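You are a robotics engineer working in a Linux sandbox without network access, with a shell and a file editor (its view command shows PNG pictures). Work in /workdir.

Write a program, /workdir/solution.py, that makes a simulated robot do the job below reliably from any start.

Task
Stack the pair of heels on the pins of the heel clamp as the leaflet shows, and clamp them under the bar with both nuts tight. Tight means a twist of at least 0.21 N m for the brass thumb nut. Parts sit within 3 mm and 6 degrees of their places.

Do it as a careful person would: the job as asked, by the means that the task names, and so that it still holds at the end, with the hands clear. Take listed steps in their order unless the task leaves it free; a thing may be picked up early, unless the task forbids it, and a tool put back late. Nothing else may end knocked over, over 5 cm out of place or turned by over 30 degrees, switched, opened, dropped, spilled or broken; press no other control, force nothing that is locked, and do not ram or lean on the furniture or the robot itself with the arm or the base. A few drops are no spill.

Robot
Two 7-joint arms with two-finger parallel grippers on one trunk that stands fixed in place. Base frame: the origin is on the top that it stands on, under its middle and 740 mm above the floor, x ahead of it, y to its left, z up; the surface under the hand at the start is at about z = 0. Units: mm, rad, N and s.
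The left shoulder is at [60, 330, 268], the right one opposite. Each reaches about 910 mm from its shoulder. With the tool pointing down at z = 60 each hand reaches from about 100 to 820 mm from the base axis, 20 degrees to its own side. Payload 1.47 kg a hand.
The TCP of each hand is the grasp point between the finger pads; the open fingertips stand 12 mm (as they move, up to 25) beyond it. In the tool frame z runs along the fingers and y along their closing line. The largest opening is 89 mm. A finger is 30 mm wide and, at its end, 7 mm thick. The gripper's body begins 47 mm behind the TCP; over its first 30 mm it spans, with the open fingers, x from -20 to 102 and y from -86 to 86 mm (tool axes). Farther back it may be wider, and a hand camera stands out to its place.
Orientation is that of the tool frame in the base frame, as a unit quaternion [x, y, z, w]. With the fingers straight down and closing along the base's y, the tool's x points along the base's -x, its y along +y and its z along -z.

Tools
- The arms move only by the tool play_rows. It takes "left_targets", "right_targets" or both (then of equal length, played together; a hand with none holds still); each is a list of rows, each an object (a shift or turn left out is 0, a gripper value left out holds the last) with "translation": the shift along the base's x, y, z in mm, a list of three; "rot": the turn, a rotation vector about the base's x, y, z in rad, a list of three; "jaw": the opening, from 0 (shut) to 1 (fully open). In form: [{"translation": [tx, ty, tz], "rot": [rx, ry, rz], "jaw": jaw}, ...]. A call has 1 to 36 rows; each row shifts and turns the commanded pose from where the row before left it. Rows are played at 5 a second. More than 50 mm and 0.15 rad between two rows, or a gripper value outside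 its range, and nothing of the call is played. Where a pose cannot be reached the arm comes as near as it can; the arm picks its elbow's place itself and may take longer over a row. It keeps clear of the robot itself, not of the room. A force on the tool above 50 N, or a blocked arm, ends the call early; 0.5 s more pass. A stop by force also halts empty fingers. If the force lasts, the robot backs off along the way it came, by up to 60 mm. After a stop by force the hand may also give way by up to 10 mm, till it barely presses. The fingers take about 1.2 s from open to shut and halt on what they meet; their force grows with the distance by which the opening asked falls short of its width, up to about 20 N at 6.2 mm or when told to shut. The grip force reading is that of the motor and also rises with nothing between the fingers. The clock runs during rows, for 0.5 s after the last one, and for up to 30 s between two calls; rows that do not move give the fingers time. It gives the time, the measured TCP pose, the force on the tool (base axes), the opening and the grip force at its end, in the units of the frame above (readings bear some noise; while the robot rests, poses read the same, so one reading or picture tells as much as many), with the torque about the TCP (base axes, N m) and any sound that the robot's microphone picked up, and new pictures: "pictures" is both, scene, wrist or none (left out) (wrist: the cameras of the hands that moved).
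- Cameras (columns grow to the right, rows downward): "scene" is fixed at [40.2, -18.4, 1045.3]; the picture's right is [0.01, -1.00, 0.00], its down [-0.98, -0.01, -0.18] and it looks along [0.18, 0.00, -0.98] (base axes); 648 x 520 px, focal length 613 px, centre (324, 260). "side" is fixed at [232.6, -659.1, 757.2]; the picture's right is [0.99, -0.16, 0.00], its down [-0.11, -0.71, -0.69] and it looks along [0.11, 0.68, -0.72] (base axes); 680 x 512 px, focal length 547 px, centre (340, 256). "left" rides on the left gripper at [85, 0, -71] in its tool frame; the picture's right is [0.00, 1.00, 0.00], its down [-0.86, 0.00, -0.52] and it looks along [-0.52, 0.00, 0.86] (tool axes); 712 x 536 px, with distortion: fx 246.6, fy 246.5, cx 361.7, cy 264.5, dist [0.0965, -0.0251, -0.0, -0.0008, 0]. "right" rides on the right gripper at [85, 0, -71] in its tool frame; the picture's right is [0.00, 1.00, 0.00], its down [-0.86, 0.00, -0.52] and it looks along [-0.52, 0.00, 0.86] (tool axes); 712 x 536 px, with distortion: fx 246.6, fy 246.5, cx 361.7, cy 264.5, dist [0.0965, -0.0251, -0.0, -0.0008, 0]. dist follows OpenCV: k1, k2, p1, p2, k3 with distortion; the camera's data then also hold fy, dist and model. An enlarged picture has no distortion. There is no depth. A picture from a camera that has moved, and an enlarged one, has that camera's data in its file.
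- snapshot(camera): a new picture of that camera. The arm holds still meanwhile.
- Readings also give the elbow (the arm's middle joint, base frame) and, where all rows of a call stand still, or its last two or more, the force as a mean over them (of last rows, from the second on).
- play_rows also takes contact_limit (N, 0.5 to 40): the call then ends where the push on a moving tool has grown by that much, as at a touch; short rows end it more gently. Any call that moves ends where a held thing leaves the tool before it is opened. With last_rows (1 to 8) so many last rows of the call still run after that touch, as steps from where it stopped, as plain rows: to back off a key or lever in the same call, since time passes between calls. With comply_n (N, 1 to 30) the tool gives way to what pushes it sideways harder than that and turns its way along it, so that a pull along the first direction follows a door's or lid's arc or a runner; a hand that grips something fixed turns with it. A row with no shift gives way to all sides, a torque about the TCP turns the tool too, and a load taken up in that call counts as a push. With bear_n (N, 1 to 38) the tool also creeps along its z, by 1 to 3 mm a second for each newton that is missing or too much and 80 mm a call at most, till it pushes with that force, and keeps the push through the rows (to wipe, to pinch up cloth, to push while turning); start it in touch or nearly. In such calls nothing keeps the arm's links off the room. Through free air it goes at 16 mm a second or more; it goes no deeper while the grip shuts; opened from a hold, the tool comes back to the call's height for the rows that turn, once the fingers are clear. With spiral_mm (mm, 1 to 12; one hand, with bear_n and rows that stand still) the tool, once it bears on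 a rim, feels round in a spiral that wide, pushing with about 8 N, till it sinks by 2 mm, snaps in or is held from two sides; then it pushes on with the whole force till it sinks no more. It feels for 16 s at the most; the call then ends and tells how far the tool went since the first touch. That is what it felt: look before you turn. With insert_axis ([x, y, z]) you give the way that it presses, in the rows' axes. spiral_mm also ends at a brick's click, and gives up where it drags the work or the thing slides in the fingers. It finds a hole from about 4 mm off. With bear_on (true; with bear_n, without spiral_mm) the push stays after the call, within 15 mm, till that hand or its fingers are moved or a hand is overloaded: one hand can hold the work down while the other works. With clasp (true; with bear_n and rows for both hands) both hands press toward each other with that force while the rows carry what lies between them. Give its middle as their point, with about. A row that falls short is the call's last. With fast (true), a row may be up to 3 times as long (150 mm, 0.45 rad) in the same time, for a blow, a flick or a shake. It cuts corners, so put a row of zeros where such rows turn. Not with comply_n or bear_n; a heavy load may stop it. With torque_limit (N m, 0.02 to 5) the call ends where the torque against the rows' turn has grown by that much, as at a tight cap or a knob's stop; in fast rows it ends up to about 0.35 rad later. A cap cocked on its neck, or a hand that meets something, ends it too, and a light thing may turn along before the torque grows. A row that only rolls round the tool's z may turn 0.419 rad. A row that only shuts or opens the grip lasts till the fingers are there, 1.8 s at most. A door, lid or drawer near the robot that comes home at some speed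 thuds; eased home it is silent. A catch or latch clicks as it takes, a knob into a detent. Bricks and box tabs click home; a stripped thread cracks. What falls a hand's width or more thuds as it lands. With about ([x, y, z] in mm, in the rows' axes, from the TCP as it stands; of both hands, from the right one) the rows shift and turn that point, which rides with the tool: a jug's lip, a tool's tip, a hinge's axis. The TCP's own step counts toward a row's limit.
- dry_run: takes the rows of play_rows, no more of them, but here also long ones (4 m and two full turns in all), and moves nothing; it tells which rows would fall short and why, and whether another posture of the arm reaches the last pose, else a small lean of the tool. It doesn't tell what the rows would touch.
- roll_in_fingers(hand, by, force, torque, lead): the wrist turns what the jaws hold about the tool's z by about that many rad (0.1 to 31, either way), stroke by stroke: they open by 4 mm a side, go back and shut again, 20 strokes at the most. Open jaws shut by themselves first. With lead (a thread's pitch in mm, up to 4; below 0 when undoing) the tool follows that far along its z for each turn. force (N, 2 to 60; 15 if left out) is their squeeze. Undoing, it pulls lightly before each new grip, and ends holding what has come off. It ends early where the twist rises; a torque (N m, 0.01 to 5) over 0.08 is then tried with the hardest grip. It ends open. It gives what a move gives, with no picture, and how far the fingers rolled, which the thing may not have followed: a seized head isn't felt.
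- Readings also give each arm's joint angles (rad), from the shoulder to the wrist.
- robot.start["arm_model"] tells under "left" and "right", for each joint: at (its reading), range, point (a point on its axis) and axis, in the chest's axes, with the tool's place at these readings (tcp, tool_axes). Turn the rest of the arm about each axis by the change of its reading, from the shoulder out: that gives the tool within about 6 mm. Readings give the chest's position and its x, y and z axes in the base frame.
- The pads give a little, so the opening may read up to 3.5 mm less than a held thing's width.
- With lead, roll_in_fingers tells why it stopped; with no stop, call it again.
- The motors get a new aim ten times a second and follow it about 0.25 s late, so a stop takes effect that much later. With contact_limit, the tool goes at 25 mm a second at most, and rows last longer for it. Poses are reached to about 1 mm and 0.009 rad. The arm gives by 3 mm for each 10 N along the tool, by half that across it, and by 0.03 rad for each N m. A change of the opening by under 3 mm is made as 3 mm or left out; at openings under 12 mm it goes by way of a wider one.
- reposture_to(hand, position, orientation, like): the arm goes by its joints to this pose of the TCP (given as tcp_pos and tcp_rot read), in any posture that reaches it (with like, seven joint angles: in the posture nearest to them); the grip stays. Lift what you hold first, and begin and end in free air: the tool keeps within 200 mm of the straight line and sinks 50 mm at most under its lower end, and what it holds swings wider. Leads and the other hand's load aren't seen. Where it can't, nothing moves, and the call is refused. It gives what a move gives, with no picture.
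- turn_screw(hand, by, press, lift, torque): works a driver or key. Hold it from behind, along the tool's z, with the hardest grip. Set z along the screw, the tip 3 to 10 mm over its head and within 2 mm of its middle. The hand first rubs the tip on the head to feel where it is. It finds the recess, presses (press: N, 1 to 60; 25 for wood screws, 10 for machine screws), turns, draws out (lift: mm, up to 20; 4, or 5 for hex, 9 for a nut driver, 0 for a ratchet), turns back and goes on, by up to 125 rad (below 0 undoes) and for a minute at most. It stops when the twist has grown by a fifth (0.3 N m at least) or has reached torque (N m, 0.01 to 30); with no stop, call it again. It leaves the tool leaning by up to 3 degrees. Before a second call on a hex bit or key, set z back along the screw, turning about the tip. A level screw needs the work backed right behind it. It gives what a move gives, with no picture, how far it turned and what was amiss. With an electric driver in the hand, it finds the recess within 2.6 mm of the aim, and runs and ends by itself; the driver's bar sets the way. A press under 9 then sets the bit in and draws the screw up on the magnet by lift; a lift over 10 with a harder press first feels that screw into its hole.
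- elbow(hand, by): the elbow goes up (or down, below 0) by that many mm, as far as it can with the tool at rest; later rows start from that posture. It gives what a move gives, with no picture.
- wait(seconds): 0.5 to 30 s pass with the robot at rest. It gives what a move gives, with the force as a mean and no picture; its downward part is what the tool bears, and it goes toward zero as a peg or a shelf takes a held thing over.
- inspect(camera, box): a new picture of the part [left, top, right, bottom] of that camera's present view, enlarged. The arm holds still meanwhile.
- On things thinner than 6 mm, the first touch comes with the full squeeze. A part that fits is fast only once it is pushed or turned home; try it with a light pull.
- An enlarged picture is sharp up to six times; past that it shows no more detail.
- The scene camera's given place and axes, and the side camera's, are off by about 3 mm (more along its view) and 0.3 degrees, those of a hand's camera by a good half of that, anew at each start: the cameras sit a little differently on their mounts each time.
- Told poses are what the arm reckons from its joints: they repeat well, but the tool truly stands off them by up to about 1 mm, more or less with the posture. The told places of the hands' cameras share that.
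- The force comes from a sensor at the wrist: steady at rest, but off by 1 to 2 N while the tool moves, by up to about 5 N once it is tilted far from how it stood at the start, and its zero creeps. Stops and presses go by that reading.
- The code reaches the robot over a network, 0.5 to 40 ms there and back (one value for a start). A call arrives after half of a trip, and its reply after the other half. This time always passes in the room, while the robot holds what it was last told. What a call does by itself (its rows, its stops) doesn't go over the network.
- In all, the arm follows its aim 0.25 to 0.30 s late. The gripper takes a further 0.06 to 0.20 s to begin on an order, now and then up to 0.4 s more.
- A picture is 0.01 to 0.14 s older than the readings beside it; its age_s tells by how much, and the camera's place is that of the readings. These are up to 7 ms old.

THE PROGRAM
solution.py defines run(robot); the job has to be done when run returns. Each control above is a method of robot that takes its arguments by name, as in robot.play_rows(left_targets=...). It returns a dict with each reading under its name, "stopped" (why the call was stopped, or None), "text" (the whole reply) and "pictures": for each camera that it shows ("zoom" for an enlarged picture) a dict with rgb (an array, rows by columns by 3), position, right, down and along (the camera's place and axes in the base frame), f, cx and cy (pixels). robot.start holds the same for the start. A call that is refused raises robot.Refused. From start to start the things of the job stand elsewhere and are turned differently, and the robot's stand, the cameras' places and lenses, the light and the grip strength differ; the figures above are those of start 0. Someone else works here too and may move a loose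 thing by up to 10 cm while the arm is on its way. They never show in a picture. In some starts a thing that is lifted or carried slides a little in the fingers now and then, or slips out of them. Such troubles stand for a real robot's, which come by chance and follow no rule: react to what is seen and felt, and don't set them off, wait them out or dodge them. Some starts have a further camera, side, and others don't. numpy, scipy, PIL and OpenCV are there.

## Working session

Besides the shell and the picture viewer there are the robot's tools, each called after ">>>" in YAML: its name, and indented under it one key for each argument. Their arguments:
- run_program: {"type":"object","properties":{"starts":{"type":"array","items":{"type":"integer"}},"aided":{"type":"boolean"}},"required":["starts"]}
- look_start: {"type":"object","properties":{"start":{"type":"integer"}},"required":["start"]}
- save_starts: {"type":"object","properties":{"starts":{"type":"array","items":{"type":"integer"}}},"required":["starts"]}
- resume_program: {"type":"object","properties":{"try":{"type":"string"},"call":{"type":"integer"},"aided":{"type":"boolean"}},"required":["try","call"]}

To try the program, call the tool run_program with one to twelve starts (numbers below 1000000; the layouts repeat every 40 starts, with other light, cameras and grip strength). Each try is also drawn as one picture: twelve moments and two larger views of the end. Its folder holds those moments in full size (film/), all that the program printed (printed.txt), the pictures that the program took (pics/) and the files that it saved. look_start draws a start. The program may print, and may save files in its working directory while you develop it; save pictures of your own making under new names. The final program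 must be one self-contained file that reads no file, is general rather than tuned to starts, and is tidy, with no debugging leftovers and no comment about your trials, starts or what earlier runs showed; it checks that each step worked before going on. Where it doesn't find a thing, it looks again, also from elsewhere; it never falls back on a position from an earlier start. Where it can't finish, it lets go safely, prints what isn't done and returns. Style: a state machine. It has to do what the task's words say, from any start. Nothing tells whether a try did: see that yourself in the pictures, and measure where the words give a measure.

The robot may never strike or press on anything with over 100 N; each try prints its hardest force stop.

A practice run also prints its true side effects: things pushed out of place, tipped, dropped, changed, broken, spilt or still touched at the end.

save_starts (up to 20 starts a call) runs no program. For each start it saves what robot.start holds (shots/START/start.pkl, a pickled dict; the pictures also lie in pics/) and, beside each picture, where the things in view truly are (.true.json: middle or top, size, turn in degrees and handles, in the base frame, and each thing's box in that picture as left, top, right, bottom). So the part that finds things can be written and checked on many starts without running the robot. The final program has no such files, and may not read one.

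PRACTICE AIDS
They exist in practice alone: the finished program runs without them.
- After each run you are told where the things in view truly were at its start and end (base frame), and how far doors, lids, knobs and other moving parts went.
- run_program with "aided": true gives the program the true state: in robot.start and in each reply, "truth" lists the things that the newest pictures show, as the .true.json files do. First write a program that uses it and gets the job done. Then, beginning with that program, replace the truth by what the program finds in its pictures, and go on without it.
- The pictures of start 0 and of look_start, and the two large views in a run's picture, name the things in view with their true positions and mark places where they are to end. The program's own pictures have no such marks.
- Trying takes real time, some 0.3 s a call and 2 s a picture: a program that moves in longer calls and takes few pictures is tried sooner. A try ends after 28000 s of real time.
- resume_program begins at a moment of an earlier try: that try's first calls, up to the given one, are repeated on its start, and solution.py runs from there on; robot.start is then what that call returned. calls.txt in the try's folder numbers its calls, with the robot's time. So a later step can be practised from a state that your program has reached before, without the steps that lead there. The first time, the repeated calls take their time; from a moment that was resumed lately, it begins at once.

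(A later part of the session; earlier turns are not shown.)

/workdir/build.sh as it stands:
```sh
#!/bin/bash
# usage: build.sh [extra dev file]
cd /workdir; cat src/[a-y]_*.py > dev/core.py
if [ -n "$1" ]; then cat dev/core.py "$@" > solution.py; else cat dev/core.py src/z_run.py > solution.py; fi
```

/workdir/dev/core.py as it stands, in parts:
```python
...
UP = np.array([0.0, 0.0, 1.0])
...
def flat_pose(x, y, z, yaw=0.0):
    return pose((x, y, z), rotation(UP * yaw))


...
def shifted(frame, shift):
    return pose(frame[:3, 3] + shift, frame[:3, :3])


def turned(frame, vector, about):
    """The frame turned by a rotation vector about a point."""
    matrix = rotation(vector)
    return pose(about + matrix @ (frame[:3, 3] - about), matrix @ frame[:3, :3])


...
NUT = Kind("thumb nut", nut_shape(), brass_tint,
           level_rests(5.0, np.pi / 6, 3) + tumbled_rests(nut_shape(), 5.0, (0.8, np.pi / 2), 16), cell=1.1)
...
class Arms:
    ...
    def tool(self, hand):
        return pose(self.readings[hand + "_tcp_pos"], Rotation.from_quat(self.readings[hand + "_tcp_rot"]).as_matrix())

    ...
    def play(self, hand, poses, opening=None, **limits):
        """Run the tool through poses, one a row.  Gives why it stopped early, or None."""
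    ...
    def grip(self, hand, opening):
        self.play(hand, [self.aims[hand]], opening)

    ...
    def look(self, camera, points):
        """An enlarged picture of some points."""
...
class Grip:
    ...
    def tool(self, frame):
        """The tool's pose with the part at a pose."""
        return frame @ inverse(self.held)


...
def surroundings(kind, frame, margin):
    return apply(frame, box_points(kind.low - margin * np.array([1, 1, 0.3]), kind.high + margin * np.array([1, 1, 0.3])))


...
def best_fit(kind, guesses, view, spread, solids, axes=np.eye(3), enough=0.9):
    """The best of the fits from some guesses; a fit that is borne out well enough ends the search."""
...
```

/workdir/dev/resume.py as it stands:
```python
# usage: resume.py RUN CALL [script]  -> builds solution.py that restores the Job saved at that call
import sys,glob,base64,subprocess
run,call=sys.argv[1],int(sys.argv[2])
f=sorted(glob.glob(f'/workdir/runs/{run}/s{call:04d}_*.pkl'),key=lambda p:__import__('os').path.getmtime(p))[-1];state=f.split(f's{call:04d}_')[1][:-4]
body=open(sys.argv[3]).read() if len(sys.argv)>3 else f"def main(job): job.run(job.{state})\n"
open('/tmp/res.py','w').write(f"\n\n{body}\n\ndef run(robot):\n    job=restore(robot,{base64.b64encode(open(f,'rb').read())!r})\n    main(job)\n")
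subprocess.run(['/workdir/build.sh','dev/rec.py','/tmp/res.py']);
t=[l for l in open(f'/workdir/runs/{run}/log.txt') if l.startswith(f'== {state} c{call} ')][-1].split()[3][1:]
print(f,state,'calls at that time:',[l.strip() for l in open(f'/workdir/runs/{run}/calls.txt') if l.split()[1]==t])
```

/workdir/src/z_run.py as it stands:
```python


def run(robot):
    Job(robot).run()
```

```bash
cd /workdir && grep -v "jaw38\|r\[.*180\.\]  ->" runs/019_start24/log.txt | sed 's/  */ /g' | cut -c1-330 | tail -42
```

```text
 fit thumb nut v[4] [191.39 71.4 60.28 -5.41 0.28] sup0.83 seen1.00 moved[-0.24 -0.21 -0.63] 5.4
 c421 t592.9 play l n1 d[ 0.09 -0.2 -0.52] r[0. 0. 0.] -> [191.3, 71.7, 88.3] F[0.0, 0.3, -0.6] T[-0.05, 0.01, -0.02] o38.0 g0.1 
 c422 t594.3 play l n1 d[0. 0. 0.] r[0. 0. 0.] jaw0 -> [191.0, 71.4, 88.4] F[-1.4, -1.2, -0.5] T[-0.04, 0.03, -0.03] o27.6 g27.7 
 c423 t599.5 play l n23 d[ 0. 0. -0.62] r[ 0. 0. -180.] {'torque_limit': 0.12} -> [191.3, 71.9, 87.3] F[0.3, 0.0, -0.5] T[0.01, 0.02, 0.0] o27.6 g28.0 
 fit thumb nut v[5] [191.78 71.63 59.3 -5.51 0.3 ] sup0.82 seen1.00 moved[ 0.39 0.23 -0.99] 5.5
 c427 t607.0 play l n1 d[ 0.08 -0.07 -0.9 ] r[0. 0. 0.] -> [191.7, 71.2, 87.1] F[0.1, 0.2, -0.6] T[-0.03, 0.02, -0.02] o38.0 g0.1 
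 c428 t608.4 play l n1 d[0. 0. 0.] r[0. 0. 0.] jaw0 -> [191.6, 71.1, 87.1] F[-0.7, -0.5, -0.5] T[-0.05, 0.01, -0.02] o27.6 g27.5 
 c429 t613.5 play l n23 d[ 0. 0. -0.62] r[ -0. -0. -180.] {'torque_limit': 0.12} -> [191.1, 71.9, 86.3] F[-2.8, 1.2, 0.8] T[-0.05, 0.0, 0.01] o27.6 g28.4 
 fit thumb nut v[6] [191.66 71.59 58.82 24.32 0.33] sup0.82 seen1.00 moved[-0.11 -0.05 -0.47] 24.3
 c433 t620.7 play l n1 d[-0.14 -0.21 -0.58] r[0. 0. 0.] -> [191.4, 70.8, 85.9] F[0.0, 0.1, -0.4] T[-0.01, 0.0, -0.01] o38.0 g0.1 
 c434 t622.1 play l n1 d[0. 0. 0.] r[0. 0. 0.] jaw0 -> [191.7, 71.0, 86.0] F[0.2, 0.2, -0.1] T[-0.01, 0.0, -0.01] o27.6 g27.6 
 c435 t627.3 play l n23 d[ 0. 0. -0.62] r[ 0. -0. -180.] {'torque_limit': 0.12} -> [190.8, 72.1, 85.5] F[-3.0, 0.2, -0.4] T[-0.07, 0.01, 0.01] o27.6 g27.9 
 fit thumb nut v[7] [191.55 71.45 58.32 23.61 0.39] sup0.83 seen1.00 moved[-0.11 -0.14 -0.5 ] 23.6
 c439 t634.9 play l n1 d[ 0.15 0.95 -0.58] r[0. 0. 0.] -> [192.0, 71.8, 86.3] F[0.0, 0.2, -0.5] T[-0.02, 0.0, -0.03] o38.0 g0.0 
 c440 t636.2 play l n1 d[0. 0. 0.] r[0. 0. 0.] jaw0 -> [191.6, 71.1, 85.4] F[-1.6, -1.9, -0.4] T[-0.03, 0.0, -0.04] o27.6 g28.3 
 c441 t641.8 play l n23 d[ 0. 0. -0.62] r[ -0. 0. -180.] {'torque_limit': 0.12} -> [190.6, 72.1, 84.7] F[-2.8, -0.7, -0.5] T[-0.08, -0.02, 0.01] o27.6 g27.9 
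 fit thumb nut v[8] [191.64 71.89 57.61 25.07 0.19] sup0.83 seen1.00 moved[ 0.09 0.44 -0.71] 25.1
 c445 t649.2 play l n1 d[-0.46 -0.61 -0.79] r[0. 0. 0.] -> [191.3, 71.6, 84.9] F[0.0, 0.3, -0.5] T[-0.05, 0.0, -0.02] o38.0 g0.0 
 c446 t650.4 play l n1 d[0. 0. 0.] r[0. 0. 0.] jaw0 -> [191.4, 71.6, 85.0] F[0.3, 0.4, -0.3] T[-0.05, 0.0, -0.01] o27.6 g28.3 
 c447 t655.6 play l n23 d[ 0. 0. -0.62] r[ 0. -0. -180.] {'torque_limit': 0.12} -> [191.1, 72.0, 84.4] F[1.7, -1.5, -0.6] T[0.06, 0.05, -0.02] o27.6 g28.2 
 fit thumb nut v[9] [191.48 71.83 56.94 -5.43 0.45] sup0.83 seen1.00 moved[-0.16 -0.06 -0.67] 5.5
 c451 t662.9 play l n1 d[ 0.18 -0.07 -0.06] r[0. 0. 0.] -> [191.3, 71.7, 84.6] F[-0.1, 0.0, -0.6] T[0.0, 0.0, -0.03] o38.0 g0.1 
 c452 t664.1 play l n1 d[0. 0. 0.] r[0. 0. 0.] jaw0 -> [191.3, 71.6, 84.6] F[-0.7, -0.3, -0.5] T[-0.02, 0.0, -0.05] o27.6 g27.9 
 c453 t672.7 play l n36 d[ 0. 0. -0.36] r[ 0. 0. -102.9] {'torque_limit': 0.12} -> [190.8, 71.7, 84.3] F[-0.1, 0.2, -0.2] T[0.01, -0.02, -0.01] o27.6 g27.8 
 c454 t676.1 play l n27 d[ 0. 0. -0.27] r[ 0. -0. -77.1] {'torque_limit': 0.12} -> [190.8, 71.8, 84.2] F[0.0, 0.1, -0.5] T[0.01, 0.03, -0.13] o27.6 g27.9 stopped in row 11 (left hand): the torque grew by the amount asked; the commanded pose is now the measured one
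== engage c454 t676.1
 fit thumb nut v[10] [190.79 71.57 56.61 13.79 0.25] sup0.91 seen0.72 moved[-0.69 -0.25 -0.33] 13.8
 c456 t677.4 play l n3 d[0. 0. 0.] r[0. 0. 0.] -> [190.8, 71.8, 84.2] F[0.0, 0.1, -0.6] T[0.0, 0.02, -0.04] o27.6 g28.2 
 c457 t678.4 play l n2 d[0. 0. 0.] r[-0. 0. -2.] -> [190.8, 71.8, 84.2] F[-0.5, -0.1, -0.4] T[0.0, 0.0, 0.11] o27.6 g28.0 
 c458 t679.4 play l n2 d[0. 0. 0.] r[ 0. 0. -2.] -> [190.8, 71.8, 84.2] F[-0.2, -0.1, -0.3] T[0.02, 0.01, 0.11] o27.6 g28.5 
 c459 t680.3 play l n2 d[0. 0. 0.] r[ 0. -0. -2.] -> [190.8, 71.8, 84.2] F[0.3, -0.2, -0.4] T[0.0, 0.01, 0.19] o27.6 g28.1 
 c460 t681.3 play l n2 d[0. 0. 0.] r[-0. -0. -2.] -> [190.8, 71.8, 84.2] F[-0.2, -0.6, -0.5] T[-0.01, -0.06, 0.15] o27.6 g27.3 
 c461 t682.2 play l n2 d[0. 0. 0.] r[-0. -0. -2.] -> [190.8, 71.8, 84.1] F[0.8, -2.1, -0.6] T[0.16, 0.01, 0.15] o27.6 g28.1 
 c462 t683.2 play l n2 d[0. 0. 0.] r[-0. 0. -2.] -> [190.8, 71.8, 84.1] F[-0.1, -0.2, -0.5] T[0.07, 0.04, 0.29] o27.6 g27.7 
 c463 t684.2 play l n2 d[0. 0. 0.] r[ 0. -0. -2.] -> [190.8, 71.8, 84.1] F[-0.4, -0.7, -0.2] T[0.03, 0.06, 0.37] o27.6 g27.9 
 c464 t685.1 play l n2 d[0. 0. 0.] r[-0. 0. -2.] -> [190.8, 71.8, 84.0] F[0.0, -0.6, -0.4] T[0.05, -0.04, 0.3] o27.6 g28.0 
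 c465 t686.1 play l n2 d[0. 0. 0.] r[-0. 0. -2.] -> [190.8, 71.8, 84.0] F[-0.1, -0.1, -0.4] T[-0.05, 0.0, 0.41] o27.6 g27.7 
 c466 t687.1 play l n2 d[0. 0. 0.] r[ 0. -0. -2.] -> [190.9, 71.8, 84.0] F[-0.1, 0.0, -0.5] T[-0.02, 0.0, 0.4] o27.9 g27.8 
 c467 t688.0 play l n2 d[0. 0. 0.] r[-0. 0. -2.] -> [191.0, 71.8, 84.0] F[-0.6, -0.4, -0.4] T[-0.04, -0.02, 0.53] o27.9 g28.1 
 fit thumb nut v[11] [190.92 71.58 56.46 24.65 0.45] sup0.89 seen0.75 moved[ 0.13 0. -0.15] 24.7
 c469 t689.5 play l n3 d[0. 0. 0.] r[0. 0. 0.] -> [190.9, 71.8, 84.0] F[-0.6, -0.3, -0.2] T[0.03, -0.07, 0.12] o27.9 g27.7 
 fit thumb nut v[12] [190.59 71.66 56.68 23.96 0.35] sup0.83 seen1.00 moved[-0.33 0.08 0.22] 24.0
```

```bash
cd /workdir && cat > /tmp/e7.py <<'E'
def main(job):
    a=job.arms;h=job.hand
    a.aims[h]=a.tool(h)
    m=flat_pose(190.8,71.6,56.6,np.radians(25))
    def see(nut):
        v=a.look(h,surroundings(NUT,nut,15))
        return best_fit(NUT,[flat_pose(*nut[:3,3],y) for y in (0,.17,.35)],v,(2,2,2,.03,.03,.2),()).frame
    def turn(deg,lead=0,step=0.14,**k):
        ang=np.radians(deg);n=int(np.ceil(abs(ang)/step));s=a.aims[h]
        return a.play(h,[shifted(turned(s,UP*ang*i/n,s[:3,3]),UP*lead*ang*i/n/2/np.pi) for i in range(1,n+1)],**k)
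    a.readings.update(a.robot.start);a.aims[h]=a.tool(h)
    turn(90);see(m);a.grip(h,0)
    for k in range(18):
        turn(-3,step=0.03)
        if k%3==2:see(m)
    a.grip(h,38);see(m)
E
python dev/resume.py 019_start24 454 /tmp/e7.py; tail -2 runs/019_start24/calls.txt
```

```text
/workdir/runs/019_start24/s0454_engage.pkl engage calls at that time: ['497 676.1 s play_rows']
513 690.6 s play_rows
514 690.6 s inspect
```

>>> resume_program:
  try: "019_start24"
  call: 514

```text
start 24: the program ran to its end; ended at 718 s after 29 calls; force stops 0; side effects: none; picture: runs/020_start24/film.png
truly, at the start (base frame, mm): heel clamp middle [296.0, 58.0, 32.0], turned 173.0 degrees; wide heel lift middle [171.0, 188.0, 12.0], turned 35.0 degrees; wide heel lift middle [376.0, 328.0, 12.0], turned 52.0 degrees; medium heel lift middle [364.0, 220.0, 12.0], turned -92.0 degrees; medium heel lift middle [261.0, 295.0, 12.0], turned 97.0 degrees; narrow heel lift middle [292.0, 200.0, 12.0], turned -98.0 degrees; narrow heel lift middle [170.0, 303.0, 12.0], turned -9.0 degrees; rubber heel tip middle [147.0, -99.0, 4.0], turned -143.0 degrees; rubber heel tip middle [262.0, -207.0, 12.0], turned -162.0 degrees; clamp bar middle [382.0, -300.0, 13.0], turned 15.0 degrees; brass thumb nut middle [188.0, -255.0, 17.0], turned -111.0 degrees; brass thumb nut middle [401.0, -191.0, 17.0], turned -90.0 degrees; heel leaflet middle [543.0, 10.0, 133.0], turned -90.0 degrees; clamp parts board middle [293.0, -228.0, 4.0], turned -90.0 degrees; lift board middle [274.0, 261.0, 4.0], turned -87.0 degrees
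truly, at the end (base frame, mm): heel clamp middle [296.0, 59.0, 32.0], turned 173.0 degrees; wide heel lift middle [339.0, 50.0, 18.0], turned 173.0 degrees; wide heel lift middle [252.0, 61.0, 18.0], turned 173.0 degrees; medium heel lift middle [339.0, 51.0, 26.0], turned 173.0 degrees; medium heel lift middle [252.0, 62.0, 26.0], turned 173.0 degrees; narrow heel lift middle [339.0, 52.0, 34.0], turned 173.0 degrees; narrow heel lift middle [252.0, 64.0, 34.0], turned 173.0 degrees; rubber heel tip middle [339.0, 54.0, 42.0], turned 172.0 degrees; rubber heel tip middle [252.0, 64.0, 42.0], turned 173.0 degrees; clamp bar middle [295.0, 59.0, 51.0], turned 173.0 degrees; brass thumb nut middle [191.0, 72.0, 65.0], turned 141.0 degrees; brass thumb nut middle [401.0, -191.0, 17.0], turned -90.0 degrees; lift board middle [274.0, 261.0, 4.0], turned -87.0 degrees; clamp parts board middle [293.0, -228.0, 4.0], turned -90.0 degrees; heel leaflet middle [543.0, 10.0, 133.0], turned -90.0 degrees
```

```bash
cd /workdir && sed 's/  */ /g' runs/020_start24/log.txt | cut -c1-230
```

```text
 c455 t693.7 play l n12 d[0. 0. 0.] r[-0. 0. 90.] -> [190.6, 71.9, 84.1] F[0.0, 0.0, -0.4] T[0.0, 0.01, -0.02] o38.0 g0.1 
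 fit thumb nut v[1] [191.31 71.32 56.63 -5.73 0.25] sup0.84 seen1.00 moved[ 0.51 -0.28 0.03] 5.7
 c457 t695.4 play l n1 d[0. 0. 0.] r[0. 0. 0.] jaw0 -> [191.2, 71.7, 84.3] F[-1.0, 1.8, 2.1] T[-0.15, -0.18, 0.18] o27.9 g28.1 
 c458 t696.3 play l n2 d[0. 0. 0.] r[ 0. 0. -3.] -> [191.3, 71.8, 84.2] F[-0.4, -0.3, -0.4] T[-0.02, -0.01, 0.43] o27.9 g27.9 
 c459 t697.3 play l n2 d[0. 0. 0.] r[-0. 0. -3.] -> [191.3, 72.0, 84.0] F[0.0, 0.3, -0.4] T[-0.03, -0.01, 0.36] o28.3 g28.2 
 c460 t698.2 play l n2 d[0. 0. 0.] r[ 0. -0. -3.] -> [191.4, 72.0, 83.8] F[0.3, 0.0, -0.2] T[0.01, 0.03, 0.36] o28.9 g28.0 
 fit thumb nut v[2] [191.32 71.4 56.62 -7.81 0.11] sup0.82 seen0.85 moved[ 0.52 -0.2 0.02] 7.8
 c462 t699.5 play l n2 d[0. 0. 0.] r[ 0. -0. -3.] -> [191.5, 72.2, 83.7] F[2.7, 1.4, -0.5] T[0.0, 0.01, 0.32] o29.3 g27.8 
 c463 t700.5 play l n2 d[0. 0. 0.] r[ 0. 0. -3.] -> [191.2, 71.6, 83.7] F[-0.5, -1.6, -0.4] T[0.03, 0.04, 0.29] o29.6 g27.9 
 c464 t701.4 play l n2 d[0. 0. 0.] r[ 0. -0. -3.] -> [191.5, 72.0, 83.7] F[0.5, 1.3, -0.4] T[-0.07, -0.07, 0.21] o29.6 g28.0 
 fit thumb nut v[3] [191.2 71.3 56.67 21.91 0.05] sup0.84 seen0.93 moved[ 0.4 -0.3 0.07] 21.9
 c466 t702.9 play l n2 d[0. 0. 0.] r[-0. -0. -3.] -> [191.3, 71.8, 83.7] F[0.4, -1.7, -0.3] T[0.05, 0.09, 0.18] o30.0 g27.8 
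 c467 t704.6 play l n2 d[0. 0. 0.] r[ 0. -0. -3.] -> [191.4, 71.9, 83.7] F[-0.3, 0.3, -0.4] T[-0.11, -0.08, 0.11] o30.0 g27.7 
 c468 t705.6 play l n2 d[0. 0. 0.] r[ 0. 0. -3.] -> [191.5, 72.0, 83.7] F[2.7, 0.7, -0.4] T[0.02, -0.02, 0.1] o29.6 g27.8 
 fit thumb nut v[4] [191.04 71.21 56.75 -8.81 0.22] sup0.83 seen0.93 moved[ 0.24 -0.39 0.15] 8.8
 c470 t707.6 play l n2 d[0. 0. 0.] r[ 0. 0. -3.] -> [191.2, 71.7, 83.8] F[0.2, -0.6, -0.2] T[-0.07, 0.01, 0.0] o29.6 g27.7 
 c471 t708.6 play l n2 d[0. 0. 0.] r[ 0. -0. -3.] -> [191.4, 71.9, 83.8] F[1.2, -0.2, -0.8] T[-0.03, -0.03, 0.02] o29.6 g27.4 
 c472 t709.5 play l n2 d[0. 0. 0.] r[ 0. 0. -3.] -> [191.5, 71.9, 83.8] F[2.9, 2.3, -0.5] T[-0.04, -0.02, -0.05] o29.3 g27.6 
 fit thumb nut v[5] [191.12 71.36 56.62 -8.5 0.22] sup0.84 seen0.86 moved[ 0.32 -0.24 0.02] 8.5
 c474 t710.8 play l n2 d[0. 0. 0.] r[ 0. -0. -3.] -> [191.6, 71.9, 83.8] F[2.4, 1.8, -0.4] T[0.01, -0.04, -0.09] o28.9 g27.8 
 c475 t711.8 play l n2 d[0. 0. 0.] r[ 0. -0. -3.] -> [191.5, 71.9, 83.9] F[0.4, -0.8, -1.0] T[0.0, -0.01, -0.15] o27.9 g27.9 
 c476 t712.7 play l n2 d[0. 0. 0.] r[ 0. -0. -3.] -> [191.6, 72.1, 84.1] F[0.6, -0.5, -1.0] T[-0.04, -0.03, 0.16] o27.6 g27.7 
 fit thumb nut v[6] [191.05 71.5 56.82 -8.25 0.33] sup0.92 seen0.72 moved[ 0.25 -0.1 0.22] 8.3
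 c478 t713.9 play l n2 d[0. 0. 0.] r[ 0. -0. -3.] -> [191.6, 72.0, 84.1] F[4.3, 0.3, -1.9] T[0.03, -0.05, 0.42] o27.9 g27.7 
 c479 t714.8 play l n2 d[0. 0. 0.] r[ 0. -0. -3.] -> [191.6, 72.0, 84.1] F[0.7, -0.3, -1.2] T[-0.01, -0.02, 0.41] o28.3 g27.6 
 c480 t715.8 play l n2 d[0. 0. 0.] r[ 0. -0. -3.] -> [191.3, 71.9, 84.0] F[2.6, -1.5, -2.1] T[0.03, -0.08, 0.34] o28.9 g27.9 
 fit thumb nut v[7] [191.15 71.56 56.58 20.7 0.48] sup0.86 seen0.89 moved[ 0.35 -0.04 -0.02] 20.7
 c482 t718.0 play l n1 d[0. 0. 0.] r[0. 0. 0.] jaw38 -> [191.4, 72.0, 84.7] F[-0.1, 0.2, -0.3] T[-0.02, -0.01, -0.02] o37.6 g0.1 
 fit thumb nut v[8] [191.21 71.69 56.5 20.8 0.34] sup0.89 seen1.00 moved[ 0.41 0.09 -0.1 ] 20.8
```

```bash
cd /workdir; ls; wc -l src/*.py dev/*.py; cat build.sh
```

```text
build.sh
dev
pics
runs
shots
solution.py
src
start0
view
    90 src/a_base.py
    82 src/b_solid.py
   298 src/c_arm.py
   245 src/d_vision.py
   168 src/e_things.py
   187 src/f_arms.py
    57 src/g_find.py
   188 src/h_grips.py
   204 src/i_bench.py
   301 src/j_job.py
     4 src/z_run.py
    76 dev/bund.py
    24 dev/col.py
  1820 dev/core.py
    21 dev/d2.py
    63 dev/dims.py
     1 dev/fake.py
    13 dev/fing.py
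    31 dev/fing2.py
    37 dev/hull.py
    15 dev/kin0.py
    53 dev/kin1.py
    45 dev/lib0.py
     7 dev/mont.py
    12 dev/montage.py
    17 dev/p1.py
    10 dev/p2.py
    19 dev/plan.py
    88 dev/rec.py
     9 dev/resume.py
     9 dev/sf.py
    30 dev/shape1.py
     9 dev/st.py
     2 dev/sub.py
     6 dev/sv.py
    13 dev/t1.py
    26 dev/t10.py
    15 dev/t11.py
    10 dev/t12.py
    14 dev/t2.py
     5 dev/t3.py
    16 dev/t4.py
    16 dev/t5.py
     6 dev/t6.py
     7 dev/t7.py
    32 dev/t8.py
    27 dev/t9.py
    21 dev/truth.py
    10 dev/tw.py
    18 dev/v1.py
    12 dev/v2.py
    19 dev/v3.py
    19 dev/v4.py
    17 dev/vis.py
  4544 total
#!/bin/bash
# usage: build.sh [extra dev file]
cd /workdir; cat src/[a-y]_*.py > dev/core.py
if [ -n "$1" ]; then cat dev/core.py "$@" > solution.py; else cat dev/core.py src/z_run.py > solution.py; fi
```

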